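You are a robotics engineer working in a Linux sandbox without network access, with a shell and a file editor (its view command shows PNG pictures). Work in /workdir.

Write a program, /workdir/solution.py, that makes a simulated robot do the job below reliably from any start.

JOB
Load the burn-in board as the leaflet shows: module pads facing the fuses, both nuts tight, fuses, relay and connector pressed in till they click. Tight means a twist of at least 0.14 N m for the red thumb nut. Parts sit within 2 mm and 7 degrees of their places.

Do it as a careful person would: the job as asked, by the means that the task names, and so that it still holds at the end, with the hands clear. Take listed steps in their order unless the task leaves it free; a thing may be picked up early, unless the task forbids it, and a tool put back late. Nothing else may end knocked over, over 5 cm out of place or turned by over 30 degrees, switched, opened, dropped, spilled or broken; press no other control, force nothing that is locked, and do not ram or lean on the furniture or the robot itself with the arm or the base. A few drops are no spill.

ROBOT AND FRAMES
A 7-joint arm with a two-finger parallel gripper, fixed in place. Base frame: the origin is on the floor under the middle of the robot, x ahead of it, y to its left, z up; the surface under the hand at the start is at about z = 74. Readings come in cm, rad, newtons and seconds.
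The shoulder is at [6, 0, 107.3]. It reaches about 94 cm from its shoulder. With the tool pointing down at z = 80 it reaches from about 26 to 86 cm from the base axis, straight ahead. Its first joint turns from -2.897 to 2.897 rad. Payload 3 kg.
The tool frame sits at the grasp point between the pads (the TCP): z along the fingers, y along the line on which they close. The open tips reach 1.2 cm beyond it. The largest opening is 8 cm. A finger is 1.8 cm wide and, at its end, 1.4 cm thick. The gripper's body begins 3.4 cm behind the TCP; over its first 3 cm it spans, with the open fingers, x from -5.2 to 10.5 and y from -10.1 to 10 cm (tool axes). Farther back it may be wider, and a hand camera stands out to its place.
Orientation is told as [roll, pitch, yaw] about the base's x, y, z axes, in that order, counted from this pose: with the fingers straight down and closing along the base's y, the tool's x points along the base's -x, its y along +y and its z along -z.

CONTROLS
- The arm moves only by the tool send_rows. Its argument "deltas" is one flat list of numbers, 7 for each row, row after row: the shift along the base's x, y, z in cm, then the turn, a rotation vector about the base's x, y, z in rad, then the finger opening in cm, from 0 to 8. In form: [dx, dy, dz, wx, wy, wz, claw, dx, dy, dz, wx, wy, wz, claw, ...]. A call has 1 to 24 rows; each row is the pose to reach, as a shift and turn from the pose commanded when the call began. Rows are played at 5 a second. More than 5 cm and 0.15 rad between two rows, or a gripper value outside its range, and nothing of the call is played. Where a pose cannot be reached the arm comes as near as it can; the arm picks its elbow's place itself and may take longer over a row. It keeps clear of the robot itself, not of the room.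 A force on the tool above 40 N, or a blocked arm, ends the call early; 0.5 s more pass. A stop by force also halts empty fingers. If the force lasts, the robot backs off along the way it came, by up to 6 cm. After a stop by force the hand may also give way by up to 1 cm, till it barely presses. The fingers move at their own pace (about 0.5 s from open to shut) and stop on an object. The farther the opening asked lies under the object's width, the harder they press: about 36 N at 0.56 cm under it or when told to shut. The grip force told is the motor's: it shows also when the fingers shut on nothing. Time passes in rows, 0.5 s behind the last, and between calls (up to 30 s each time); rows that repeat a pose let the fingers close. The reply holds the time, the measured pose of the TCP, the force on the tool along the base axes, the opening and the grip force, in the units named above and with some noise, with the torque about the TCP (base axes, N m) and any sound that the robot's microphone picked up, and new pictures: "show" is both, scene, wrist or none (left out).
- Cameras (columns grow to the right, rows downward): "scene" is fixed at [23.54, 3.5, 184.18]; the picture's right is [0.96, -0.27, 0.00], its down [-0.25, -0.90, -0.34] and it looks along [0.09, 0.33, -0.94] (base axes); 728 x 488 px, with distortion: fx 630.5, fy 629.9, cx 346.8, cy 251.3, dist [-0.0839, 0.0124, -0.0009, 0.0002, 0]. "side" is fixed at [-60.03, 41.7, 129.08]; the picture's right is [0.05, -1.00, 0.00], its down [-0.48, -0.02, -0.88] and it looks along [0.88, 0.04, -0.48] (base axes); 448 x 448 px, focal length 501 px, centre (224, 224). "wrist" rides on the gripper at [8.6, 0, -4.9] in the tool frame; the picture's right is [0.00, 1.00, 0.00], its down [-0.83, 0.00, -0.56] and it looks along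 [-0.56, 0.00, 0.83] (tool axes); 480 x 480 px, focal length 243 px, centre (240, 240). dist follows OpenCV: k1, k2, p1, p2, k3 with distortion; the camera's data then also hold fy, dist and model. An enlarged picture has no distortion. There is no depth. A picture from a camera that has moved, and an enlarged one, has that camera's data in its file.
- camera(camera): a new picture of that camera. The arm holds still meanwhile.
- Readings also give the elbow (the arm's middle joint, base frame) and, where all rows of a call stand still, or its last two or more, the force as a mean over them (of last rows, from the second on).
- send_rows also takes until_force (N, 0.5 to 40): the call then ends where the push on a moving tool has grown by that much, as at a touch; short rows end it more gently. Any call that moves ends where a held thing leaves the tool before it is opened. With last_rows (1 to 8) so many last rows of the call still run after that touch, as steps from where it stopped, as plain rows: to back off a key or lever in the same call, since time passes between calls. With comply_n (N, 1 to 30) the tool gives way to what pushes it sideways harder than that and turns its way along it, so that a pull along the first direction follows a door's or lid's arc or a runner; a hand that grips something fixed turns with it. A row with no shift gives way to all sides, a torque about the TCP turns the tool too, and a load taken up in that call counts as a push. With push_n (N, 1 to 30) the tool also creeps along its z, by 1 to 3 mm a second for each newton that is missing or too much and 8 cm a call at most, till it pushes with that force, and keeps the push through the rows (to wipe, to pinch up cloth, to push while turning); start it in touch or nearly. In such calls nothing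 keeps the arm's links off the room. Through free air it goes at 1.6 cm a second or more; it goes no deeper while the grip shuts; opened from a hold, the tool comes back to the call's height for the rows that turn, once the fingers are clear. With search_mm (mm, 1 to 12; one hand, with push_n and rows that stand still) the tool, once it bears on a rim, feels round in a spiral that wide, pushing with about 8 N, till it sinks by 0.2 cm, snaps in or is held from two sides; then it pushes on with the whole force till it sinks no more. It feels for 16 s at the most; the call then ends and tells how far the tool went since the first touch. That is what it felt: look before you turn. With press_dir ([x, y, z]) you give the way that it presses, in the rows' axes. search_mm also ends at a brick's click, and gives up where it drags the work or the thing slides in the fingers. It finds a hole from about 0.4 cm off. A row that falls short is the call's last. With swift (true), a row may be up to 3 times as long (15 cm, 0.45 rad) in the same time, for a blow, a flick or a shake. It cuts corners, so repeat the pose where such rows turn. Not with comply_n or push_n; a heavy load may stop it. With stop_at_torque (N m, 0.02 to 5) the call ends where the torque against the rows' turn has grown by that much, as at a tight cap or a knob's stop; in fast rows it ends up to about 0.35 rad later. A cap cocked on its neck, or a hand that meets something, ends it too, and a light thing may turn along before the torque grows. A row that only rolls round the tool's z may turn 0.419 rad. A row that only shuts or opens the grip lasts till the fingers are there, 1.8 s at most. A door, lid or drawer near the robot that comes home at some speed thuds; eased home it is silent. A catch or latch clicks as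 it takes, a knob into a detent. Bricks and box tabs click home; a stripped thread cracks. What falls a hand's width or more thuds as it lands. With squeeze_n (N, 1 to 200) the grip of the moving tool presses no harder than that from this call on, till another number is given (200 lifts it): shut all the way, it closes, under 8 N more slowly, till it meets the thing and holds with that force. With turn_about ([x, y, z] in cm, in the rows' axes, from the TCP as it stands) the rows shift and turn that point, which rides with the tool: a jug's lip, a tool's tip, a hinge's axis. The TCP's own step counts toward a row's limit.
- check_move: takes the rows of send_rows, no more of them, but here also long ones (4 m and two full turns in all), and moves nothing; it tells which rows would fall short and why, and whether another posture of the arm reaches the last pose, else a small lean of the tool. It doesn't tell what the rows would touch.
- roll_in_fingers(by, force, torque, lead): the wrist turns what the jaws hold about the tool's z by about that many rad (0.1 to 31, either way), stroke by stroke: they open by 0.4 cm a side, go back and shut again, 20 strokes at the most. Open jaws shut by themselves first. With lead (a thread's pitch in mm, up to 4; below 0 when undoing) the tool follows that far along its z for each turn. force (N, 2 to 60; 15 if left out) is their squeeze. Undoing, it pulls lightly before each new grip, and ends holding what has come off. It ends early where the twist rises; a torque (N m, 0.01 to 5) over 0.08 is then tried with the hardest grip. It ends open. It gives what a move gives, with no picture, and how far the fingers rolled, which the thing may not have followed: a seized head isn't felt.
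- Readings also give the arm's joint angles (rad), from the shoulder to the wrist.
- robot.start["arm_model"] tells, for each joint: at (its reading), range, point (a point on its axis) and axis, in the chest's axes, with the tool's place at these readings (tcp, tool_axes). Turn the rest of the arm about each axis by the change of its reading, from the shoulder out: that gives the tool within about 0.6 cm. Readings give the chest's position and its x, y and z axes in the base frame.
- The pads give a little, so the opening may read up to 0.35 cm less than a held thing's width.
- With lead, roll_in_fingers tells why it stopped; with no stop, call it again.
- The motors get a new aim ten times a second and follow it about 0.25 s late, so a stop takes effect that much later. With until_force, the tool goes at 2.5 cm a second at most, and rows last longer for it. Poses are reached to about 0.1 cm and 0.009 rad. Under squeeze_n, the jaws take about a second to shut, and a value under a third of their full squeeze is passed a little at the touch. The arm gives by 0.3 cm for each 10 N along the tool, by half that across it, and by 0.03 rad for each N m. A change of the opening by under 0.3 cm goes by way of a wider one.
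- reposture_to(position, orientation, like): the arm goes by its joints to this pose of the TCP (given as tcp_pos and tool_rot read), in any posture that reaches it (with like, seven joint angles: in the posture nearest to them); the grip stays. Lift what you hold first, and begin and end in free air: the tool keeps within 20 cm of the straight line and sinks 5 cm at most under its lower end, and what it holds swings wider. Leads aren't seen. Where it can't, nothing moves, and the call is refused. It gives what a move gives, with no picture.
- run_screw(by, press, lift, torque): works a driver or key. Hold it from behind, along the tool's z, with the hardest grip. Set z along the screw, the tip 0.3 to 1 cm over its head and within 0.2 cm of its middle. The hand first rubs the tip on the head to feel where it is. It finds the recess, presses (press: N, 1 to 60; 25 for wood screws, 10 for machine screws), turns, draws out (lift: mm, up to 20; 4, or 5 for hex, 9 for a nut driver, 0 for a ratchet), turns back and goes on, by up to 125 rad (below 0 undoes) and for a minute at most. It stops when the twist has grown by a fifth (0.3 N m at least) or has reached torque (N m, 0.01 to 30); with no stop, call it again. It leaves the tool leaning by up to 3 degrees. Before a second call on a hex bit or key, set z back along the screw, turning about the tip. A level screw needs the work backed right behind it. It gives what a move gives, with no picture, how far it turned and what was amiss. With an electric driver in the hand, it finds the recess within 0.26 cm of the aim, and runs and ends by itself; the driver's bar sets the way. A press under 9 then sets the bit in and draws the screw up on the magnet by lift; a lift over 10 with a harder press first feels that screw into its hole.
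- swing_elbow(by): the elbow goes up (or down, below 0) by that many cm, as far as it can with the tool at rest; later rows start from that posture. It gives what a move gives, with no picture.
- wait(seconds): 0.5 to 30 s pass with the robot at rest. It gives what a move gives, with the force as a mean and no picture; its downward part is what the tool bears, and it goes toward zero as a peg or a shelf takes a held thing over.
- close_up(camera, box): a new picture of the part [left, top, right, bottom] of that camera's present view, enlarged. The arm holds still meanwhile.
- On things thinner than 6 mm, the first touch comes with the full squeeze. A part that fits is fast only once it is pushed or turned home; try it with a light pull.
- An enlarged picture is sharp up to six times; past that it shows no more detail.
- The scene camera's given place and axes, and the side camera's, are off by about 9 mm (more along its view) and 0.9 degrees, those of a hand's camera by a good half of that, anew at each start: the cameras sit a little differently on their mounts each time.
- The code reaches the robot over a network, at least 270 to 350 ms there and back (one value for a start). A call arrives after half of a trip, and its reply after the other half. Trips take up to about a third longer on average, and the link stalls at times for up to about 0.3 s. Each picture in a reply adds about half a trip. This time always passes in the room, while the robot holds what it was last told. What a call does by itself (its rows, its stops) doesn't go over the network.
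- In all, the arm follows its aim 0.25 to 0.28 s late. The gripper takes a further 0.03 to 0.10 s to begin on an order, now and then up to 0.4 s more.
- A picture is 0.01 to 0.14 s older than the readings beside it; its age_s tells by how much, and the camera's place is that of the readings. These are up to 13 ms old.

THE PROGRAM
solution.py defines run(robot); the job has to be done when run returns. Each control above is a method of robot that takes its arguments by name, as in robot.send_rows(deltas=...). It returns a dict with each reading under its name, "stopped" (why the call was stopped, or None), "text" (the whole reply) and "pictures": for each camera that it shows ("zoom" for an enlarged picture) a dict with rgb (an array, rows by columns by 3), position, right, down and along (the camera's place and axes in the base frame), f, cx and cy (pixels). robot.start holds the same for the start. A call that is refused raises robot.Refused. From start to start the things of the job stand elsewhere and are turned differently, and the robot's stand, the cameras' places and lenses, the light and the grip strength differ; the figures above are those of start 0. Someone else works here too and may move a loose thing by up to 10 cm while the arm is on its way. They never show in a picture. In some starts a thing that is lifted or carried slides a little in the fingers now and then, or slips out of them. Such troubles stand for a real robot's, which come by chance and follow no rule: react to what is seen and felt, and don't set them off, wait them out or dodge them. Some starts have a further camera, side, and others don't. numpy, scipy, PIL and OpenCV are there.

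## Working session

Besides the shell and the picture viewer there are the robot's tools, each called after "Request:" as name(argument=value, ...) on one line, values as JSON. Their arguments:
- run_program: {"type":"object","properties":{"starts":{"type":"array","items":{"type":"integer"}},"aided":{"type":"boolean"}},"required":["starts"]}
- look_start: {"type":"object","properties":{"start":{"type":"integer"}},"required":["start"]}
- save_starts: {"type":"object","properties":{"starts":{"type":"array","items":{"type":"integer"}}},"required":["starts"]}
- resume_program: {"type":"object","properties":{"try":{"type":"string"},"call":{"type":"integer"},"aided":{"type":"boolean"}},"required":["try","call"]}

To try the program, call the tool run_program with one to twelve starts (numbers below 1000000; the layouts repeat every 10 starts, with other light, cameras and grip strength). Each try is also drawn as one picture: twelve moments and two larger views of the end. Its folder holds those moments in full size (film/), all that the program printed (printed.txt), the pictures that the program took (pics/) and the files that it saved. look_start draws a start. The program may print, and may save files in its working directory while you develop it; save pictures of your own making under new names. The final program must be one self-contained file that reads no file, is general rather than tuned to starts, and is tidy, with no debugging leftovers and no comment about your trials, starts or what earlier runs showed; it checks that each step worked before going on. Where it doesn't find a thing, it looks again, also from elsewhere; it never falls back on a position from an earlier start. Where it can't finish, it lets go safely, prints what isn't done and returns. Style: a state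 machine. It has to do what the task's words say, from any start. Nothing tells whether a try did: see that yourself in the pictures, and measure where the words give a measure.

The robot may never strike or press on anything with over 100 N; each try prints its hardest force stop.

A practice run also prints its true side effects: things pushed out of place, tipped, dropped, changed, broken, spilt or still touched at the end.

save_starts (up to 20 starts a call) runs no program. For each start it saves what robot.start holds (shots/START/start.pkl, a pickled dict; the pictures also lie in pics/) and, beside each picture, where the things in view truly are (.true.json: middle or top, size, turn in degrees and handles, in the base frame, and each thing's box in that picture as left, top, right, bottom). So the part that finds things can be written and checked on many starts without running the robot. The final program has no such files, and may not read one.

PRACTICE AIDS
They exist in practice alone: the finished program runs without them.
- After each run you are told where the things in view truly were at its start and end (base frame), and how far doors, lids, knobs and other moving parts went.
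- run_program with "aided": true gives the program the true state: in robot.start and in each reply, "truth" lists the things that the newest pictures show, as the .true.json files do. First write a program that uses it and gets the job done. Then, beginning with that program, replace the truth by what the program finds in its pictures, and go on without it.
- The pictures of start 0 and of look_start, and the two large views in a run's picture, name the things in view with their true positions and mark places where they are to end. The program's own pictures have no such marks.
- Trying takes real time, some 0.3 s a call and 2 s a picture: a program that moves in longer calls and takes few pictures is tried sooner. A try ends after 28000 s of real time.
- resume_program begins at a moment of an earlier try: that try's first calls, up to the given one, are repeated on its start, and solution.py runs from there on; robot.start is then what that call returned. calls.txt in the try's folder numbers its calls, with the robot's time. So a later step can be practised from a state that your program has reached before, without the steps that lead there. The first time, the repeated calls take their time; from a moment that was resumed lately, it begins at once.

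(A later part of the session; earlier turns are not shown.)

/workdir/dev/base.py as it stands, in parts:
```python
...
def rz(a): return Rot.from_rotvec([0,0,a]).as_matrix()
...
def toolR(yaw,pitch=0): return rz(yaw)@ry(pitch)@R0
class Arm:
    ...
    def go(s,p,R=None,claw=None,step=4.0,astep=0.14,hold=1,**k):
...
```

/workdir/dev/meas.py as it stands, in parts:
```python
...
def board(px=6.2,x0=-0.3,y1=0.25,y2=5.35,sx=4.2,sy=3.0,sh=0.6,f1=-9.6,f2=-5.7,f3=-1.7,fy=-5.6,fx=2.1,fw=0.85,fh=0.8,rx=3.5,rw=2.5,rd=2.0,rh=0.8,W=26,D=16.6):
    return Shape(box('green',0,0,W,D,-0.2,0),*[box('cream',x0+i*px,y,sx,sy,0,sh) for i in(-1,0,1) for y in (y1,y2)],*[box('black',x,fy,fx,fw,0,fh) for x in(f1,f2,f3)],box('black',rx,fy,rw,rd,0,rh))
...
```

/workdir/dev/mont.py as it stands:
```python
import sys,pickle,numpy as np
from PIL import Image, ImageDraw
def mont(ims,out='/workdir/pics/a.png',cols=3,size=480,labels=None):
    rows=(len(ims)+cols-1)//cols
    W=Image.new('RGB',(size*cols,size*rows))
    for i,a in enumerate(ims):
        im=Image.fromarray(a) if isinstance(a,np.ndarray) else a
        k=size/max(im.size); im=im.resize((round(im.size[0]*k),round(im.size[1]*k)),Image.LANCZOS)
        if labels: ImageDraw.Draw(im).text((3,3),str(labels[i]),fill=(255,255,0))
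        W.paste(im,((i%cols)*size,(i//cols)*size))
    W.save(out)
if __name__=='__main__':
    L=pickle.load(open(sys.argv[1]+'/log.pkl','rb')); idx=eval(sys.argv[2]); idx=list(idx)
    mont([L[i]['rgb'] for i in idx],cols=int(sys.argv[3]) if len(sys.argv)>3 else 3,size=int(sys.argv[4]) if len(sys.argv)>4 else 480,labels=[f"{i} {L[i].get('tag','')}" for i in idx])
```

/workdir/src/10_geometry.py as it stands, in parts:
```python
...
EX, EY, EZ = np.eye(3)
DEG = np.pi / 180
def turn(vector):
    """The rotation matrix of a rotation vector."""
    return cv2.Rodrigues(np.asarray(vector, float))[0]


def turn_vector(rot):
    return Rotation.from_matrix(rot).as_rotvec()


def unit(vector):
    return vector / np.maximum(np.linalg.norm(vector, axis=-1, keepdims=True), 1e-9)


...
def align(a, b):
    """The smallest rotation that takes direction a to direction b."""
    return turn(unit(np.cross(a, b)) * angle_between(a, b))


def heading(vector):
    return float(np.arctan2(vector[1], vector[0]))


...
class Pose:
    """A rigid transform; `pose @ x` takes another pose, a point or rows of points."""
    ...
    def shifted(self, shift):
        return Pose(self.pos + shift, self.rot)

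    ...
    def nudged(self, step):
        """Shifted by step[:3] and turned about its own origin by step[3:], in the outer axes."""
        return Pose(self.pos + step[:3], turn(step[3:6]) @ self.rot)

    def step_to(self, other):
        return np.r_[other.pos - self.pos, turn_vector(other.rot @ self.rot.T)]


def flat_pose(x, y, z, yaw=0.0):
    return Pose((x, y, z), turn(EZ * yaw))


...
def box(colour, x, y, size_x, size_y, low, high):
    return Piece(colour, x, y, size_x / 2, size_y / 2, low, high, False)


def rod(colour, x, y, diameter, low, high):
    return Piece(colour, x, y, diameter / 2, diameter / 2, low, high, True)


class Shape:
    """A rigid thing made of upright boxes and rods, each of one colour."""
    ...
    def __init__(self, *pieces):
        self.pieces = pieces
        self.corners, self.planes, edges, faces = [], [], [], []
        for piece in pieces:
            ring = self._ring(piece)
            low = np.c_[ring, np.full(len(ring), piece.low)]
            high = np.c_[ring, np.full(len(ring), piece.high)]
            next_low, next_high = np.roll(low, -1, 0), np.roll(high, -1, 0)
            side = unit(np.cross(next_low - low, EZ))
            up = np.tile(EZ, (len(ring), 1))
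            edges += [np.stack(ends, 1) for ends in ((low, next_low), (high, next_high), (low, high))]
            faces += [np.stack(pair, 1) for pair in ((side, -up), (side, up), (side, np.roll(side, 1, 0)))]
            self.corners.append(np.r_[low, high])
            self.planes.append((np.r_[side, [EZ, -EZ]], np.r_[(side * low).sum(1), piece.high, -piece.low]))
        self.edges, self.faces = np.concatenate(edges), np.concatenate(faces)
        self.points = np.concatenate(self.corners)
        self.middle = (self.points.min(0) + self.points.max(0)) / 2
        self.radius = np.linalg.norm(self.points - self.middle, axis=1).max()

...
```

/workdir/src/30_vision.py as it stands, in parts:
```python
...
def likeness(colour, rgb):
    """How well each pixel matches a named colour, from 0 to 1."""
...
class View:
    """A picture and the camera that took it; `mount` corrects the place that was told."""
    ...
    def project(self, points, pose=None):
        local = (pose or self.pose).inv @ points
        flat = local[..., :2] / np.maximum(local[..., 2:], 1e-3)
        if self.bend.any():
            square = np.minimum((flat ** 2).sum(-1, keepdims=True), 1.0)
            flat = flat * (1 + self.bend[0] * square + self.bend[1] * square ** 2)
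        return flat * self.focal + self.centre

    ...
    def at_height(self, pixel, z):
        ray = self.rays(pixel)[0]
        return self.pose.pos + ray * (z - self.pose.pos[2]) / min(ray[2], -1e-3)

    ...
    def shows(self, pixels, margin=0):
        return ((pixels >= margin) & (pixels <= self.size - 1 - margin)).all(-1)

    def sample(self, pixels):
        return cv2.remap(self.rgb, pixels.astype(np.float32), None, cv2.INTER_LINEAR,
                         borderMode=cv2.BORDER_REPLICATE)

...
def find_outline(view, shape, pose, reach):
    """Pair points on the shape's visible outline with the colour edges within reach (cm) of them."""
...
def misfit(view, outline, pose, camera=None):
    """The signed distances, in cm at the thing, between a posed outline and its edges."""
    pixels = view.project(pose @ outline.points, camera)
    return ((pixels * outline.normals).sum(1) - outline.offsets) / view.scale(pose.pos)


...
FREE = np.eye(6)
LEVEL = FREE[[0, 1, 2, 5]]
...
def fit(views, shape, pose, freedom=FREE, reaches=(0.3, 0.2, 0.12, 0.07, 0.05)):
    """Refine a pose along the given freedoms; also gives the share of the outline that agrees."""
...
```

View /workdir/pics/a.png

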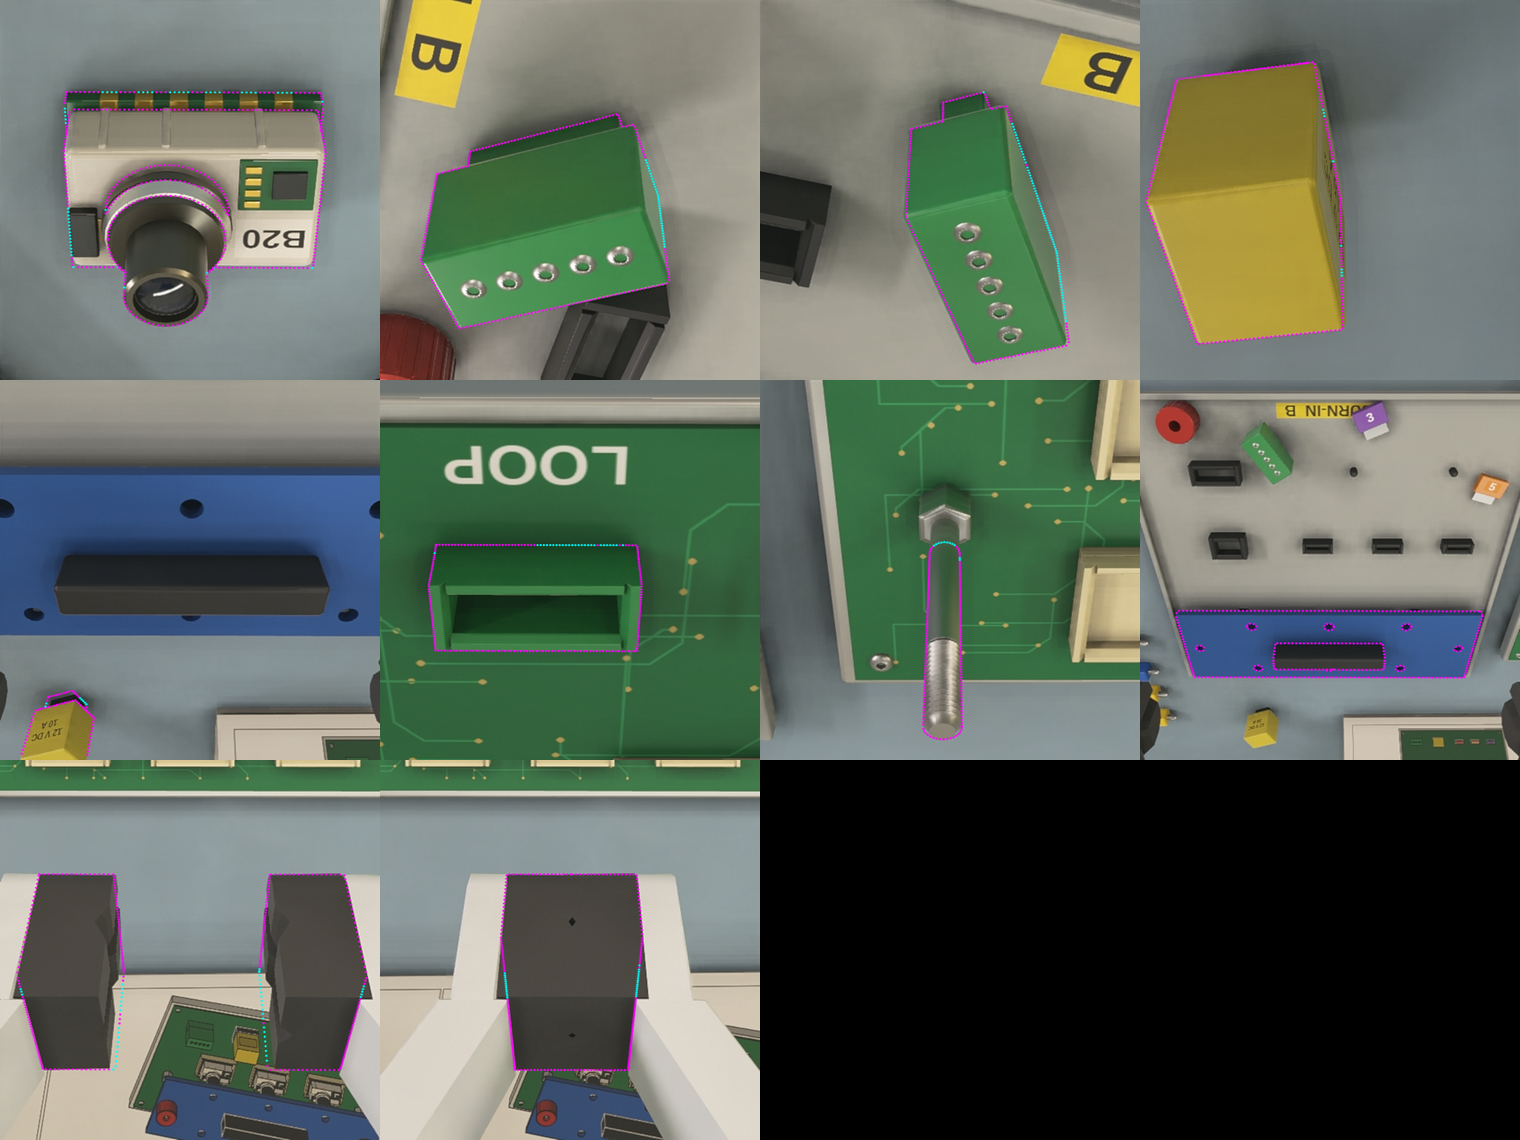

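```bash
cd /workdir
cat > dev/t1.py <<'E'
def run(robot):
    a=Arm(robot)
    B=np.array([31.807,43.133,75.42]); y0=np.radians(45); Rb=rz(y0-np.pi/2)
    W=lambda x,y,z=0: B+Rb@[x,y,z]
    def e(T,R): return f"{np.round((a.p-T)*10,1)} {np.round(Rot.from_matrix(a.R@R.T).as_rotvec()*1000)} t{a.r['clock']}"
    for T,R in [(W(0,-3,8),toolR(y0)),(W(-6,-3,3),toolR(y0+1.5)),(W(-25,14,8),toolR(y0+1.0))]:
        if T[2]>80: a.go([*a.cp[:2],88])
        a.go(T,R,claw=0,hold=0); print('A',e(T,R))
        for i in range(3):
            a.go(a.cp+T-a.p,R@a.R.T@a.cR,hold=0); print('  c',e(T,R))
        for dz in (-0.5,-1):
            a.go(a.cp+[0,0,-0.5],hold=0); print('  d',e(T+[0,0,dz],R))
    a.go([*a.cp[:2],88]); a.go(W(0,-3,8),toolR(y0)); a.go(W(0,-3,2.2))
    for f,step in ((2,0.1),(4,0.3)):
        r=robot.send_rows(deltas=[x for i in range(1,int(1.6/step)) for x in (0,0,-step*i,0,0,0,0)],until_force=f); a.r=r
        print(r['text'][:330] if f==2 else (r['tcp_pos'],r['ft_force'],r['stopped']))
        r=robot.wait(seconds=0.5); print('wait',r['tcp_pos'],r['ft_force'])
        r=robot.send_rows(deltas=[0,0,0,0,0,0,0]*3); print('zero',r['tcp_pos'],r['ft_force'],r.get('mean force'))
        for k in range(2):
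            r=robot.send_rows(deltas=[0,0,-0.1,0,0,0,0]*3); print('push',r['tcp_pos'],r.get('mean force'))
        r=robot.send_rows(deltas=[0,0,1.2,0,0,0,0]*2); print('up',r['tcp_pos'])
    r=robot.check_move(deltas=[0,0,10,0,0,0,0, 60,30,10,0,0,0,0]); print(r)
    r=robot.check_move(deltas=[0,0,10,0,0,0,0]); print(r)
E
cat dev/base.py dev/t1.py > solution.py
```

```text
(no output)
```

Request:
run_program(starts=[2])

```text
start 2: the program ran to its end; ended at 55 s after 37 calls; force stops 0; side effects: none; picture: runs/006_start2/film.png
truly, at the start (base frame, cm): camera module middle [-1.3, 67.1, 75.3], turned -78.0 degrees; lens hood middle [4.9, 45.0, 74.9], turned 165.0 degrees; camera module middle [20.2, 82.0, 75.3], turned -113.0 degrees; lens hood middle [20.5, 36.4, 74.9], turned 5.0 degrees; camera module middle [18.1, 55.7, 75.8], turned -21.0 degrees; lens hood middle [0.1, 50.4, 74.9], turned 50.0 degrees; camera module middle [-8.1, 62.8, 75.3], turned 44.0 degrees; lens hood middle [17.6, 38.8, 74.9], turned -157.0 degrees; camera module middle [14.1, 51.8, 75.8], turned -121.0 degrees; lens hood middle [3.4, 71.6, 74.9], turned 89.0 degrees; camera module middle [23.9, 75.1, 75.3], turned 152.0 degrees; lens hood middle [8.9, 41.4, 74.9], turned -117.0 degrees; hold-down plate middle [56.6, 27.2, 76.5], turned -45.0 degrees; red thumb nut middle [31.3, 21.2, 74.7], turned 110.0 degrees; red thumb nut middle [49.3, 7.4, 75.2], turned 87.0 degrees; purple blade fuse middle [41.3, 15.6, 74.8], turned -21.0 degrees
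truly, at the end (base frame, cm): camera module middle [-1.3, 67.1, 75.3], turned -78.0 degrees; lens hood middle [4.9, 45.0, 74.9], turned 165.0 degrees; camera module middle [20.2, 82.0, 75.3], turned -113.0 degrees; lens hood middle [20.5, 36.4, 74.9], turned 5.0 degrees; camera module middle [18.1, 55.7, 75.8], turned -21.0 degrees; lens hood middle [0.1, 50.4, 74.9], turned 50.0 degrees; camera module middle [-8.1, 62.8, 75.3], turned 44.0 degrees; lens hood middle [17.6, 38.8, 74.9], turned -157.0 degrees; camera module middle [14.1, 51.8, 75.8], turned -121.0 degrees; lens hood middle [3.4, 71.6, 74.9], turned 89.0 degrees; camera module middle [23.9, 75.1, 75.3], turned 152.0 degrees; lens hood middle [8.9, 41.4, 74.9], turned -117.0 degrees; hold-down plate middle [56.6, 27.2, 76.5], turned -45.0 degrees; red thumb nut middle [31.3, 21.2, 74.7], turned 110.0 degrees; red thumb nut middle [49.3, 7.4, 75.2], turned 87.0 degrees; purple blade fuse middle [41.3, 15.6, 74.8], turned -21.0 degrees
A [-0.8  0.4  1.9] [-1.  6.  4.] t4.5
  c [ 0.  -0.3 -1.2] [ 6. -4. -1.] t5.5
  c [-0.1 -0.3 -1.2] [-7. -6. -1.] t6.6
  c [ 1.3 -1.2  1.8] [ 0.  3. -1.] t7.7
  d [ 0.9 -0.7  1.3] [ 0.  3. -1.] t8.8
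  d [ 0.6 -0.4  0.6] [-1.  4. -1.] t9.8
A [0.5 0.1 0.4] [-3.  3. -0.] t13.0
  c [ 0.3 -0.   0.3] [ 5. -2. -4.] t14.0
  c [-0.6 -0.3 -0.7] [-2.  4.  5.] t15.2
  c [-0.6 -0.1  0.5] [-0. -4.  3.] t16.3
  d [-1.9  0.9 -0.2] [-1. -3.  5.] t17.4
  d [-1.   0.8 -0.1] [-0. -4.  5.] t18.6
A [-0.2 -1.8  1.8] [-4.  1. -0.] t22.6
  c [0.7 0.4 0.9] [3. 1. 1.] t23.9
  c [ 0.8  0.5 -0.6] [3. 1. 1.] t25.0
  c [-1.4  0.1 -0.7] [3. 1. 1.] t26.1
  d [-1.   0.5 -0.4] [-2. -6. -0.] t27.3
  d [-1.1  0.7 -1.4] [-2. -6. -0.] t28.5
clock: 37.5
tcp_pos: [29.69, 40.97, 76.62]
tool_rot: [0.0, 0.001, 0.787]
ft_force: [0.8, 0.4, 0.2]
ft_torque: [0.03, 0.03, 0.01]
width: 0.0
finger_force: 16.2
joint angles: [0.885, 0.443, 0.126, 2.445, -0.204, 0.264, 0.408]
elbow: [18.64, 16.86, 132.31]
joints allow a turn about the tool's z of: [2.618, -4.712]
chest position: [
wait [29.7, 40.97, 76.62] [0.3, 0.0, -0.1]
zero [29.7, 40.97, 76.62] [0.5, -0.2, 0.4] [0.13, -0.06, 0.17]
push [29.7, 40.97, 76.62] [-0.64, -0.9, 2.69]
push [29.7, 40.97, 76.62] [-1.04, -1.5, 5.17]
up [29.76, 41.02, 77.56]
([29.68, 40.96, 76.65], [-0.8, -2.0, 3.7], "stopped in row 4: the force on the tool changed by as much as was asked; the commanded pose now lies on the row's line, as far along as the tool got")
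wait [29.68, 40.97, 76.64] [0.1, 0.2, -0.3]
zero [29.68, 40.97, 76.64] [0.2, 0.7, -0.4] [0.03, 0.05, 0.13]
push [29.68, 40.97, 76.64] [-0.01, 0.0, 0.04]
push [29.68, 40.97, 76.64] [-0.36, -0.87, 2.6]
up [29.71, 40.91, 77.72]
{'stopped': None, 'text': 'would fall short: row 2 (row 2: the arm is stretched; short by 30.3 cm and 0.0 rad; no clear posture reaches the last pose from here)', 'would fall short': 'row 2 (row 2: the arm is stretched; short by 30.3 cm and 0.0 rad; no clear posture reaches the last pose from here)', 'pictures': {}}
{'stopped': None, 'text': 'every row is in reach', 'every row is in reach': '', 'pictures': {}}
```

```bash
cd /workdir; head -c 1500 runs/006_start2/printed.txt
```

```text
A [-0.8  0.4  1.9] [-1.  6.  4.] t4.5
  c [ 0.  -0.3 -1.2] [ 6. -4. -1.] t5.5
  c [-0.1 -0.3 -1.2] [-7. -6. -1.] t6.6
  c [ 1.3 -1.2  1.8] [ 0.  3. -1.] t7.7
  d [ 0.9 -0.7  1.3] [ 0.  3. -1.] t8.8
  d [ 0.6 -0.4  0.6] [-1.  4. -1.] t9.8
A [0.5 0.1 0.4] [-3.  3. -0.] t13.0
  c [ 0.3 -0.   0.3] [ 5. -2. -4.] t14.0
  c [-0.6 -0.3 -0.7] [-2.  4.  5.] t15.2
  c [-0.6 -0.1  0.5] [-0. -4.  3.] t16.3
  d [-1.9  0.9 -0.2] [-1. -3.  5.] t17.4
  d [-1.   0.8 -0.1] [-0. -4.  5.] t18.6
A [-0.2 -1.8  1.8] [-4.  1. -0.] t22.6
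  c [0.7 0.4 0.9] [3. 1. 1.] t23.9
  c [ 0.8  0.5 -0.6] [3. 1. 1.] t25.0
  c [-1.4  0.1 -0.7] [3. 1. 1.] t26.1
  d [-1.   0.5 -0.4] [-2. -6. -0.] t27.3
  d [-1.1  0.7 -1.4] [-2. -6. -0.] t28.5
clock: 37.5
tcp_pos: [29.69, 40.97, 76.62]
tool_rot: [0.0, 0.001, 0.787]
ft_force: [0.8, 0.4, 0.2]
ft_torque: [0.03, 0.03, 0.01]
width: 0.0
finger_force: 16.2
joint angles: [0.885, 0.443, 0.126, 2.445, -0.204, 0.264, 0.408]
elbow: [18.64, 16.86, 132.31]
joints allow a turn about the tool's z of: [2.618, -4.712]
chest position: [
wait [29.7, 40.97, 76.62] [0.3, 0.0, -0.1]
zero [29.7, 40.97, 76.62] [0.5, -0.2, 0.4] [0.13, -0.06, 0.17]
push [29.7, 40.97, 76.62] [-0.64, -0.9, 2.69]
push [29.7, 40.97, 76.62] [-1.04, -1.5, 5.17]
up [29.76, 41.02, 77.56]
([29.68, 40.96, 76.65], [-0.8, -2.0, 3.7], "stopped in row 4: the force on the tool changed by as much as was asked; the commanded pose now lies on the row's line, as far along as the tool got")
wait [29.68, 40.97, 76.64] [0.1, 0.2, -0
```

```bash
cd /workdir
cat > dev/t1.py <<'E'
def run(robot):
    a=Arm(robot); rng=np.random.default_rng(0)
    B=np.array([31.807,43.133,75.42]); y0=np.radians(45); Rb=rz(y0-np.pi/2)
    W=lambda x,y,z=0: B+Rb@[x,y,z]
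    def e(T): return ','.join(f'{x:.1f}' for x in Rb.T@(a.p-T)*10)
    a.go(W(0,-3,8),toolR(y0),claw=2)
    for mode in ('g1','g.6','desc','slow'):
        print(mode)
        for k in range(4):
            T=W(rng.uniform(-7,7),rng.uniform(-6,5),4); R=toolR(y0+rng.uniform(-1,1))
            a.go(T+[0,0,5],R,hold=0); out=[]
            if mode[0]=='g':
                a.go(T,R,hold=0); out.append(e(T))
                for i in range(4):
                    a.go(a.cp+(T-a.p)*float(mode[1:]),hold=0); out.append(e(T))
                a.go(a.cp+[0,0,-0.5],hold=0,step=0.15); out.append('D '+e(T+[0,0,-.5]))
            elif mode=='desc':
                h0=1.5; a.go(T+[0,0,h0],R,hold=0); out.append(e(T+[0,0,h0]))
                for h in (1.0,0.6,0.3,0,-0.5):
                    a.go(a.cp+(T+[0,0,h0]-a.p)*0.8+[0,0,h-h0],hold=0); h0=h; out.append(e(T+[0,0,h]))
            else:
                a.go(T+[0,0,1.5],R,hold=0,step=0.6); out.append(e(T+[0,0,1.5]))
                for h in (1.0,0.5,0,-0.5):
                    a.go(T+[0,0,h],hold=0,step=0.15); out.append(e(T+[0,0,h]))
            print(' | '.join(out))
E
cat dev/base.py dev/t1.py > solution.py
```

```text
(no output)
```

Request:
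run_program(starts=[2])

```text
start 2: the program ran to its end; ended at 163 s after 109 calls; force stops 0; side effects: none; picture: runs/007_start2/film.png
truly, at the start (base frame, cm): camera module middle [-1.3, 67.1, 75.3], turned -78.0 degrees; lens hood middle [4.9, 45.0, 74.9], turned 165.0 degrees; camera module middle [20.2, 82.0, 75.3], turned -113.0 degrees; lens hood middle [20.5, 36.4, 74.9], turned 5.0 degrees; camera module middle [18.1, 55.7, 75.8], turned -21.0 degrees; lens hood middle [0.1, 50.4, 74.9], turned 50.0 degrees; camera module middle [-8.1, 62.8, 75.3], turned 44.0 degrees; lens hood middle [17.6, 38.8, 74.9], turned -157.0 degrees; camera module middle [14.1, 51.8, 75.8], turned -121.0 degrees; lens hood middle [3.4, 71.6, 74.9], turned 89.0 degrees; camera module middle [23.9, 75.1, 75.3], turned 152.0 degrees; lens hood middle [8.9, 41.4, 74.9], turned -117.0 degrees; hold-down plate middle [56.6, 27.2, 76.5], turned -45.0 degrees; red thumb nut middle [31.3, 21.2, 74.7], turned 110.0 degrees; red thumb nut middle [49.3, 7.4, 75.2], turned 87.0 degrees; purple blade fuse middle [41.3, 15.6, 74.8], turned -21.0 degrees
truly, at the end (base frame, cm): camera module middle [-1.3, 67.1, 75.3], turned -78.0 degrees; lens hood middle [4.9, 45.0, 74.9], turned 165.0 degrees; camera module middle [20.2, 82.0, 75.3], turned -113.0 degrees; lens hood middle [20.5, 36.4, 74.9], turned 5.0 degrees; camera module middle [18.1, 55.7, 75.8], turned -21.0 degrees; lens hood middle [0.1, 50.4, 74.9], turned 50.0 degrees; camera module middle [-8.1, 62.8, 75.3], turned 44.0 degrees; lens hood middle [17.6, 38.8, 74.9], turned -157.0 degrees; camera module middle [14.1, 51.8, 75.8], turned -121.0 degrees; lens hood middle [3.4, 71.6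, 74.9], turned 89.0 degrees; camera module middle [23.9, 75.1, 75.3], turned 152.0 degrees; lens hood middle [8.9, 41.4, 74.9], turned -117.0 degrees; hold-down plate middle [56.6, 27.2, 76.5], turned -45.0 degrees; red thumb nut middle [31.3, 21.2, 74.7], turned 110.0 degrees; red thumb nut middle [49.3, 7.4, 75.2], turned 87.0 degrees; purple blade fuse middle [41.3, 15.6, 74.8], turned -21.0 degrees
g1
0.6,0.7,0.1 | -0.3,-0.6,-0.3 | 0.7,0.3,0.3 | -0.2,-0.2,0.0 | -0.1,-0.3,0.0 | D -0.3,-0.3,-0.5
0.8,-2.0,-0.5 | -0.7,0.4,0.0 | -0.6,0.5,0.0 | -0.6,0.5,0.0 | 0.4,0.5,0.8 | D 0.9,0.5,0.5
1.7,0.9,-0.8 | -1.5,-0.3,0.5 | -0.2,-0.3,0.2 | -0.2,-0.3,0.2 | 0.1,-0.3,-0.8 | D -1.3,-0.3,-0.5
-0.8,0.7,-0.2 | 0.2,-0.5,0.9 | 0.7,-0.3,-0.6 | -0.4,-0.3,0.4 | 0.2,0.8,-0.2 | D 0.9,0.8,-1.4
g.6
2.1,-1.5,1.0 | -0.5,0.3,0.4 | -0.5,0.2,0.3 | -0.5,0.2,0.3 | -0.4,0.2,-0.6 | D -0.9,-0.9,-1.2
1.8,0.1,-0.9 | 0.5,-0.2,-0.6 | -0.5,-0.6,0.2 | -0.2,0.4,0.0 | -0.4,0.1,1.0 | D -1.3,0.1,1.5
0.4,0.8,0.0 | 0.1,-0.2,0.3 | 0.1,-0.2,0.2 | 0.1,-0.2,0.2 | 0.2,-0.4,-0.9 | D -1.3,-0.1,0.9
-0.2,-2.1,-0.7 | -0.4,-0.2,-0.7 | -0.3,-0.4,0.3 | 0.7,0.6,0.4 | 0.6,0.5,0.4 | D 0.7,1.6,1.0
desc
0.4,0.3,0.4 | 0.1,-0.8,0.3 | 0.3,-0.4,-0.9 | 0.3,0.4,1.0 | -1.0,0.4,0.6 | 0.5,0.3,-0.1
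0.3,-0.1,-0.7 | -0.6,-0.6,0.1 | 0.4,-0.6,0.3 | 0.3,0.1,-0.3 | -0.2,0.2,0.2 | 0.5,0.1,-0.1
-0.4,0.7,-0.5 | -0.5,0.5,-0.3 | 0.1,-0.3,-0.4 | 0.5,-1.7,0.3 | 0.3,-0.7,0.3 | -0.9,0.2,-0.2
-1.3,-0.1,0.2 | 0.2,0.3,0.0 | 0.1,0.1,-0.9 | 0.4,-1.1,0.9 | -1.1,0.2,0.5 | 0.0,-1.2,0.7
slow
-1.2,0.3,-0.1 | 0.2,0.2,0.0 | 0.2,-0.5,0.8 | 0.5,-0.1,0.4 | 0.5,0.8,-0.2
0.1,-0.1,-1.2 | 1.0,-1.0,-0.3 | 0.7,-1.3,-0.2 | -0.2,-0.5,-0.2 | 0.5,-0.4,-0.3
0.8,-0.2,1.0 | 0.6,-1.1,0.3 | 0.8,-1.1,1.1 | 0.5,-0.2,1.0 | 0.6,-0.4,0.1
0.9,-0.7,1.0 | 1.0,-0.5,0.4 | 0.2,0.4,0.2 | 0.5,-0.4,0.0 | -0.1,-0.3,0.4
```

```bash
cd /workdir
cat > src/20_models.py <<'E'
# -------------------------------------------------------------------------------------- models
# The board's frame lies in the middle of its top: x to the right, y away from the fuses.

TABLE_GUESS = 74.0
BOARD_HEIGHT = 1.42
TRAY_FLOOR = 0.5
SOCKETS = [(x, y) for y in (5.4, 0.2) for x in (-6.6, -0.4, 5.8)]
STUDS = [(-10.8, 2.8), (10.8, 2.8)]
FUSE_HOLDERS = {"purple": -9.8, "orange": -5.8, "red": -1.8}
RELAY_HOLDER, LOOP_HOLDER, HOLDER_ROW = 3.6, 9.2, -5.6
STUD_TOP = 5.48

BOARD = Shape(
    box("", 0, 0, 26.8, 17.2, -BOARD_HEIGHT, -0.2),
    box("green", 0, 0, 26.2, 16.6, -0.2, 0),
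    *[box("cream", x, y, 4.13, 2.93, 0, 0.69) for x, y in SOCKETS],
    *[box("black", x, HOLDER_ROW, 2.2, 0.89, 0, 0.87) for x in FUSE_HOLDERS.values()],
    box("black", RELAY_HOLDER, HOLDER_ROW, 2.66, 2.07, 0, 0.8),
    box("green", LOOP_HOLDER, HOLDER_ROW, 3.0, 1.28, 0, 0.9),
    *[rod("", x, y, 1.1, 0, 0.5) for x, y in STUDS],
    *[rod("", x, y, 0.6, 0.5, STUD_TOP) for x, y in STUDS])


def frame(colour, x, y, size_x, size_y, wall, low, high):
    """Four walls round a rectangle of the given outer size."""
    return [*(box(colour, x + side * (size_x - wall) / 2, y, wall, size_y, low, high) for side in (-1, 1)),
            *(box(colour, x, y + side * (size_y - wall) / 2, size_x, wall, low, high) for side in (-1, 1))]


def tray(size_x, size_y, *fittings):
    return Shape(box("grey", 0, 0, size_x, size_y, 0, TRAY_FLOOR),
                 *frame("grey", 0, 0, size_x, size_y, 0.4, TRAY_FLOOR, 1.0), *fittings)


E
cat > src/40_arm.py <<'E'
# ----------------------------------------------------------------------------------------- arm

TOOL_DOWN = np.diag([-1.0, 1.0, -1.0])
TIP = 1.2  # from the TCP to the finger tips
CAMERA = Pose((8.6, 0, -4.96), np.array([(0, 1, 0), (-0.8268, 0, -0.5625), (-0.5625, 0, 0.8268)]).T)
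CAMERA_FOCAL, CAMERA_SIZE = 242.6, 480
ROW_SHIFT, ROW_TURN, ROWS_A_CALL = 4.5, 0.14, 20
TWIST_MIDDLE = 0.785  # the middle of the last joint's range, as a yaw counted from the arm's own heading


def tool_rotation(yaw, lean=(0, 0, 0)):
    return turn(lean) @ turn(EZ * yaw) @ TOOL_DOWN


def lean_and_yaw(rot):
    lean = align(-EZ, rot[:, 2])
    return turn_vector(lean), heading((lean.T @ rot @ TOOL_DOWN)[:, 0])


def nearest_turn(angle, near):
    return near + (angle - near + np.pi) % (2 * np.pi) - np.pi


class Kinematics:
    """The arm's joints, to tell beforehand whether and how a pose can be reached."""

    def __init__(self, start):
        model = start["arm_model"]
        chest = Pose(start["chest position"], np.array(start["chest axes"]).T)
        self.zero, self.limits = np.array(model["at"]), np.array(model["range"])
        self.points, self.axes = chest @ model["point"], unit(np.array(model["axis"]) @ chest.rot.T)
        self.tool = chest @ Pose(model["tcp"], np.array(model["tool_axes"]).T)
        self.shoulder = self.points[0]

    def forward(self, joints):
        """The tool's pose, and a point on and the direction of each joint's axis."""
        moved, points, axes = Pose(), [], []
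        for angle, point, axis in zip(joints - self.zero, self.points, self.axes):
            points.append(moved @ point)
            axes.append(moved.rot @ axis)
            rot = turn(axis * angle)
            moved = moved @ Pose(point - rot @ point, rot)
        return moved @ self.tool, np.array(points), np.array(axes)

    def azimuth(self, point):
        return heading(point - self.shoulder)

    def distance(self, point):
        return float(np.linalg.norm((point - self.shoulder)[:2]))

    def solve(self, pose, margin=0.08):
        """Joint angles for a pose, with the elbow up and clear of the limits, or None."""
        azimuth = self.azimuth(pose.pos - 20 * pose.rot[:, 2])
        twist = nearest_turn(lean_and_yaw(pose.rot)[1] - azimuth, TWIST_MIDDLE)
        low, high = self.limits[:, 0] + margin, self.limits[:, 1] - margin
        joints = np.clip([azimuth, 0.5, 0, 2.0, 0, 0.6, -twist], low, high)
        weight = np.array([1, 1, 1, 30, 30, 30])
        ease = np.array([1, 1, 0.3, 1, 1, 1, 1])
        for _ in range(25):
            tool, points, axes = self.forward(joints)
            error = tool.step_to(pose) * weight
            if np.linalg.norm(error) < 0.05:
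                return joints
            slopes = np.c_[np.cross(axes, tool.pos - points), axes].T * weight[:, None] * ease
            step = ease * (slopes.T @ np.linalg.solve(slopes @ slopes.T + 2 * np.eye(6), error))
            joints = np.clip(joints + step / max(1, np.abs(step).max() / 0.4), low, high)
        return None


class Arm:
    """Moves and pictures, in absolute poses."""

    def __init__(self, robot):
        self.robot = robot
        self.reading = robot.start
        self.kinematics = Kinematics(robot.start)
        self.aim = self.pose
        self.opening = min(self.width, 8.0)
        self.mount = Pose()
        self.gain = 1.0
        self.camera_offsets = []

    @property
    def pose(self):
        rot = Rotation.from_euler("xyz", self.reading["tool_rot"]).as_matrix()
        return Pose(self.reading["tcp_pos"], rot @ TOOL_DOWN)

    @property
    def width(self):
        return self.reading["width"]

    @property
    def force(self):
        return np.array(self.reading.get("mean force", self.reading["ft_force"]))

    def call(self, control, **arguments):
        """Run a control that leaves the tool at a place of its own choosing."""
        self.reading = getattr(self.robot, control)(**arguments)
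        self.aim = self.pose
        return self.reading

    def play(self, poses, **options):
        """Send poses as rows; gives the reason for a stop, or None."""
        for first in range(0, len(poses), ROWS_A_CALL):
            rows = poses[first:first + ROWS_A_CALL]
            deltas = [float(value) for pose in rows for value in (*self.aim.step_to(pose), self.opening)]
            self.call("send_rows", deltas=deltas, **options)
            if self.reading["stopped"]:
                return self.reading["stopped"]
            if "push_n" not in options:
                self.aim = rows[-1]
        return None

    def line(self, goal, pace=ROW_SHIFT, **options):
        """Go straight from the commanded pose to a goal, by `pace` cm a row."""
        step = self.aim.step_to(goal)
        count = int(max(np.linalg.norm(step[:3]) / pace, np.linalg.norm(step[3:]) / ROW_TURN)) + 1
        return self.play([self.aim.nudged(step * row / count) for row in range(1, count + 1)], **options)

    def through(self, waypoints):
        """Go through free air by way of (position, lean, yaw) waypoints, the yaws being unwrapped."""
        poses = []
        for start, end in zip(waypoints, waypoints[1:]):
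            shift, lean, yaw = (np.asarray(b) - a for a, b in zip(start, end))
            rows = max(np.linalg.norm(shift) / ROW_SHIFT, (np.linalg.norm(lean) + abs(yaw)) / ROW_TURN)
            count = int(np.ceil(rows - 0.02))
            poses += [Pose(start[0] + shift * t, tool_rotation(start[2] + yaw * t, start[1] + lean * t))
                      for t in np.arange(1, count + 1) / max(count, 1)]
        stopped = self.play(poses)
        lag = self.aim.step_to(self.pose)
        self.aim = self.aim.nudged(lag * (0.3 if np.linalg.norm(lag[:3]) < 1 else 1))
        return stopped

    def waypoint(self, pose, joints):
        """A pose as a waypoint, with the yaw on the turn that these joint angles give it."""
        lean, yaw = lean_and_yaw(pose.rot)
        return pose.pos, lean, nearest_turn(yaw, self.kinematics.azimuth(pose.pos) - joints[6])

    def settle(self, goal, tolerance=0.05, tries=4):
        """Work off the joints' stiction until the tool stands over the goal."""
        for _ in range(tries):
            error = self.pose.step_to(goal)
            twisted = np.linalg.norm(error[3:]) > 0.009
            if np.linalg.norm(error[:2]) < tolerance and abs(error[2]) < 3 * tolerance and not twisted:
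                break
            self.play([self.aim.nudged(error * np.repeat([0.7, 0.7 * twisted], 3))])

    def grip(self, opening, **options):
        self.opening = float(np.clip(opening, 0, 8))
        return self.play([self.aim] * 2, **options)

    def look(self, point=None, half=None):
        """A picture from the hand, enlarged to show `half` cm to each side of a point."""
        held = self.pose @ CAMERA
        if point is None:
            picture = self.robot.camera(camera="wrist")["pictures"]["wrist"]
        else:
            local = (held @ self.mount).inv @ point
            scale = CAMERA_FOCAL / max(local[2], 3.0)
            size = np.clip(half * scale, CAMERA_SIZE / 12, CAMERA_SIZE / 2)
            middle = np.clip(CAMERA_SIZE / 2 + local[:2] * scale, size, CAMERA_SIZE - size)
            corners = [float(value) for value in (*(middle - size), *(middle + size))]
            picture = self.robot.close_up(camera="wrist", box=corners)["pictures"]["zoom"]
        # The tool's reading and the camera's place have errors of their own: take the mean.
        difference = held.step_to(View(picture).told)
        self.camera_offsets.append(np.r_[difference[:3], 0, 0, 0])
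        told = held.nudged((difference - np.mean(self.camera_offsets, axis=0)) / 2)
        view = View(picture, told, self.mount, self.gain)
        view.blockers = [(fingers(self.width), self.pose)]
        return view


E
cat >> src/20_models.py <<'E'
def fingers(width):
    """The two fingers, in the tool's frame, at a given opening."""
    return Shape(*[piece for side in (-1, 1) for piece in (
        box("", 0, side * (width / 2 + 0.7), 1.8, 1.4, -0.6, 1.2),
        box("", 0, side * (width / 2 + 1.4), 2.0, 1.2, -1.6, -0.6),
        box("", 0, side * (width / 2 + 2.0), 2.2, 1.5, -3.4, -1.6))])


E
cat >> src/30_vision.py <<'E'
class Plan:
    """A picture redrawn as seen from above on a level plane, `half` cm to each side of a point."""

    def __init__(self, view, middle, half, density):
        self.eye, self.middle, self.density = view.pose.pos, np.asarray(middle, float), density
        self.radius = int(half * density)
        steps = np.arange(-self.radius, self.radius + 1) / density
        self.points = self.middle + np.stack([*np.meshgrid(steps, steps), np.zeros((len(steps),) * 2)], -1)
        pixels = view.project(self.points)
        self.seen = view.shows(pixels)
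        self.rgb = view.sample(pixels)

    def map(self, colour):
        return likeness(colour, self.rgb) * self.seen

    def cells(self, points):
        """Where points appear on the plane, in cells from its middle."""
        rays = points - self.eye
        flat = self.eye + rays * (self.middle[2] - self.eye[2]) / np.minimum(rays[:, 2:], -1e-3)
        return (flat - self.middle)[:, :2] * self.density

    def paint(self, shape, pose, radius):
        """The colour numbers (from 1) that a thing shows within `radius` cells of the middle."""
        labels = np.zeros((2 * radius + 1,) * 2, np.uint8)
        from_below = (pose.inv @ self.eye)[2] < shape.middle[2]
        for index in np.argsort([piece.low for piece in shape.pieces])[::-1 if from_below else 1]:
            corners = np.round((self.cells(pose @ shape.corners[index]) + radius) * 8).astype(np.int32)
            colour = shape.pieces[index].colour
            number = shape.colours.index(colour) + 1 if colour else 0
            cv2.fillConvexPoly(labels, cv2.convexHull(corners), number, shift=3)
        return labels


def search(view, shape, guesses, slack):
    """Slide each guessed pose by up to `slack` cm till its colours match; (score, pose), best first."""
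    middle = guesses[0] @ shape.middle
    density = float(np.clip(30 / shape.radius, 4, 16))
    slant = np.linalg.norm(middle - view.pose.pos) / (view.pose.pos[2] - middle[2])
    half = shape.radius * min(slant, 2) * 1.1 + 0.4
    plan = Plan(view, middle, half + slack, density)
    radius = int(half * density)
    maps = [plan.map(colour) for colour in shape.colours]
    margin = np.ones((2 * max(2, round(0.22 * density)) + 1,) * 2, np.uint8)
    found = []
    for guess in guesses:
        labels = plan.paint(shape, guess, radius)
        total, weights = 0, 0
        for number, seen in enumerate(maps, 1):
            inside = (labels == number).astype(np.uint8)
            if inside.sum() < 8:
                continue
            around = cv2.dilate(inside, margin) - inside
            template = (inside / inside.sum() - around / max(around.sum(), 1)).astype(np.float32)
            weight = np.sqrt(inside.sum())
            total = total + weight * cv2.matchTemplate(seen, template, cv2.TM_CCORR)
            weights += weight
        _, score, _, cell = cv2.minMaxLoc(total / weights)
        found.append((score, guess.shifted(np.r_[(np.array(cell) + radius - plan.radius) / density, 0])))
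    return sorted(found, key=lambda item: -item[0])


def blobs(plan, colour, least, most, allowed=True):
    """The middles of the patches of a colour whose area (cm2) lies in a range, largest first."""
    mask = ((plan.map(colour) > 0.5) & allowed).astype(np.uint8)
    thin = 2 * round(0.15 * plan.density) + 1
    mask = cv2.morphologyEx(mask, cv2.MORPH_OPEN, cv2.getStructuringElement(cv2.MORPH_ELLIPSE, (thin, thin)))
    _, _, stats, middles = cv2.connectedComponentsWithStats(mask)
    areas = stats[:, cv2.CC_STAT_AREA] / plan.density ** 2
    return [plan.middle + np.r_[(middles[index] - plan.radius) / plan.density, 0]
            for index in np.argsort(-areas) if index and least <= areas[index] <= most]


def spot_board(view):
    """The best (score, pose) for the board in a wide picture."""
    below = np.r_[np.clip(view.at_height(view.centre, TABLE_GUESS)[:2], -60, 60), TABLE_GUESS + BOARD_HEIGHT]
    best = (0.0, None)
    for middle in blobs(Plan(view, below, 90, 3), "green", 60, 600)[:2]:
        guesses = [flat_pose(*middle, yaw) for yaw in np.arange(0, 360, 5) * DEG]
        best = max(best, search(view, BOARD, guesses, 6)[0], key=lambda item: item[0])
    return best


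def calibrate(views, board):
    """The hand camera's mounting error and the board's pose, from several views of the board."""
    outlines, used = [], []
    for view in views:
        guesses = [board.nudged(np.r_[0, 0, 0, 0, 0, yaw]) for yaw in np.arange(-4, 5, 2) * DEG]
        pose, _ = fit([view], BOARD, search(view, BOARD, guesses, 2.5)[0][1], LEVEL, (0.6, 0.4, 0.25))
        pose, share = fit([view], BOARD, pose, FREE, (0.25, 0.15, 0.1))
        if share > 0.5:
            outlines.append(find_outline(view, BOARD, pose, 0.1))
            used.append(view)
    if len(used) < len(views) - 1:
        return None

    def residuals(x):
        pose = board.nudged(x[6:] @ LEVEL)
        misfits = [misfit(view, line, pose, view.told @ Pose().nudged(x[:6])) * line.weights
                   for view, line in zip(used, outlines)]
        return np.concatenate([*misfits, [0.5 * (pose.pos[2] - BOARD_HEIGHT - TABLE_GUESS)]])

    result = least_squares(residuals, np.zeros(10), loss="soft_l1", f_scale=0.03)
    if np.median(np.abs(result.fun)) > 0.04:
        return None
    return Pose().nudged(result.x[:6]), board.nudged(result.x[6:] @ LEVEL)


E
python3 - <<'E'
s=open('src/10_geometry.py').read()
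s=s.replace("        self.pieces = pieces\n","        self.pieces = pieces\n        self.colours = sorted({piece.colour for piece in pieces} - {\"\"})\n")
open('src/10_geometry.py','w').write(s)
E
cat > dev/build.py <<'E'
import sys,glob
s=''.join(open(f).read() for f in sorted(glob.glob('/workdir/src/*.py'))).rstrip()+'\n'
for f in sys.argv[1:]: s+='\n\n'+open(f).read()
compile(s,'solution.py','exec'); open('/workdir/solution.py','w').write(s)
E
cat > dev/t2.py <<'E'
from common import *
import time,json
for s in range(20):
    st=pickle.load(open(f'shots/{s}/start.pkl','rb')); t=time.time(); out=[]
    for cam,p in st['pictures'].items():
        sc,pose=spot_board(View(p)); out.append(f"{cam} {sc:.2f} "+(f"{pose.pos[0]:.1f},{pose.pos[1]:.1f},{heading(pose.rot[:,0])/DEG:.0f}" if pose else '-'))
    print(s,*out,round(time.time()-t,1),sep=' | ')
K=Kinematics(st)
for d in (34,38,42,46,50,55):
    print(d,end=' ')
    for yaw,lean,z in ((np.pi,57,77.2),(0,42,77.4),(0,33,75.5)):
        q=K.solve(Pose((6+d,0,z),tool_rotation(yaw,(0,-lean*DEG,0)))); print(None if q is None else q[[1,3,5]].round(2),end=' ')
    print()
for lean in (0,10,20,30,40):
    print(lean,max(d for d in np.arange(70,100,.5) if K.solve(Pose((6+d,0,76),tool_rotation(0,(0,-lean*DEG,0)))) is not None))
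t=time.time(); K.solve(Pose((6+95,0,76),tool_rotation(0))); print(time.time()-t)
E
python3 dev/t2.py
```

```text
0 | scene 0.81 32.3,43.2,-45 | wrist 0.80 32.5,43.6,-45 | side 0.71 32.7,42.4,-45 | 5.7
1 | scene 0.63 46.6,7.2,-90 | wrist 0.68 48.0,7.7,-90 | side 0.65 48.7,7.9,-90 | 5.6
2 | scene 0.83 32.1,43.4,-45 | wrist 0.67 33.1,43.4,-45 | side 0.66 32.6,41.8,-45 | 5.1
3 | scene 0.67 50.7,-22.6,-135 | wrist 0.73 50.5,-25.1,-135 | side 0.64 51.0,-24.1,-135 | 8.4
4 | scene 0.70 47.4,13.5,-90 | wrist 0.80 47.8,12.8,-90 | side 0.68 47.5,14.1,-90 | 6.3
5 | scene 0.77 35.4,53.4,-45 | wrist 0.74 35.9,54.0,-45 | side 0.70 37.1,53.0,-45 | 4.2
6 | scene 0.70 52.6,16.4,-90 | wrist 0.24 52.3,11.9,-90 | side 0.62 53.7,20.2,-90 | 4.5
7 | scene 0.75 56.1,19.3,-90 | wrist 0.61 53.5,18.1,-90 | side 0.59 52.5,16.2,-90 | 4.6
8 | scene 0.80 40.3,35.8,-45 | wrist 0.00 - | side 0.67 39.8,36.0,-45 | 2.9
9 | scene 0.77 48.0,-13.4,-135 | wrist 0.76 45.8,-14.1,-135 | side 0.64 47.8,-16.7,-135 | 5.0
10 | scene 0.76 32.0,41.7,-45 | wrist 0.70 31.5,43.3,-45 | side 0.67 32.9,41.3,-45 | 4.1
11 | scene 0.55 48.1,12.2,-90 | wrist 0.65 48.2,7.1,-90 | side 0.69 50.0,7.8,-90 | 6.7
12 | scene 0.77 30.8,45.1,-45 | wrist 0.75 31.5,43.4,-45 | side 0.66 30.8,42.6,-45 | 4.1
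13 | scene 0.76 51.9,-25.8,-135 | wrist 0.75 49.9,-24.7,-135 | side 0.61 47.9,-25.3,-135 | 4.8
14 | scene 0.58 47.6,15.2,-90 | wrist 0.68 47.8,13.2,-90 | side 0.55 47.6,11.1,-90 | 7.4
15 | scene 0.72 36.6,55.0,-45 | wrist 0.79 35.3,54.0,-45 | side 0.60 35.6,55.6,-45 | 8.3
16 | scene 0.70 53.7,18.1,-90 | wrist 0.77 52.8,17.9,-90 | side 0.51 53.0,15.2,-90 | 6.8
17 | scene 0.74 52.5,17.2,-90 | wrist 0.49 52.6,18.4,-90 | side 0.56 51.8,19.8,-90 | 7.1
18 | scene 0.80 39.4,36.3,-45 | wrist 0.79 39.7,36.0,-45 | side 0.71 40.0,35.5,-45 | 4.0
19 | scene 0.63 45.8,-13.1,-135 | wrist 0.78 46.1,-14.0,-135 | side 0.64 46.3,-14.4,-135 | 8.6
34 None None None 
38 None None None 
42 None None None 
46 None None None 
50 None None None 
55 None None None 
0 80.0
10 83.0
20 85.5
30 87.5
40 88.5
0.02366042137145996
```

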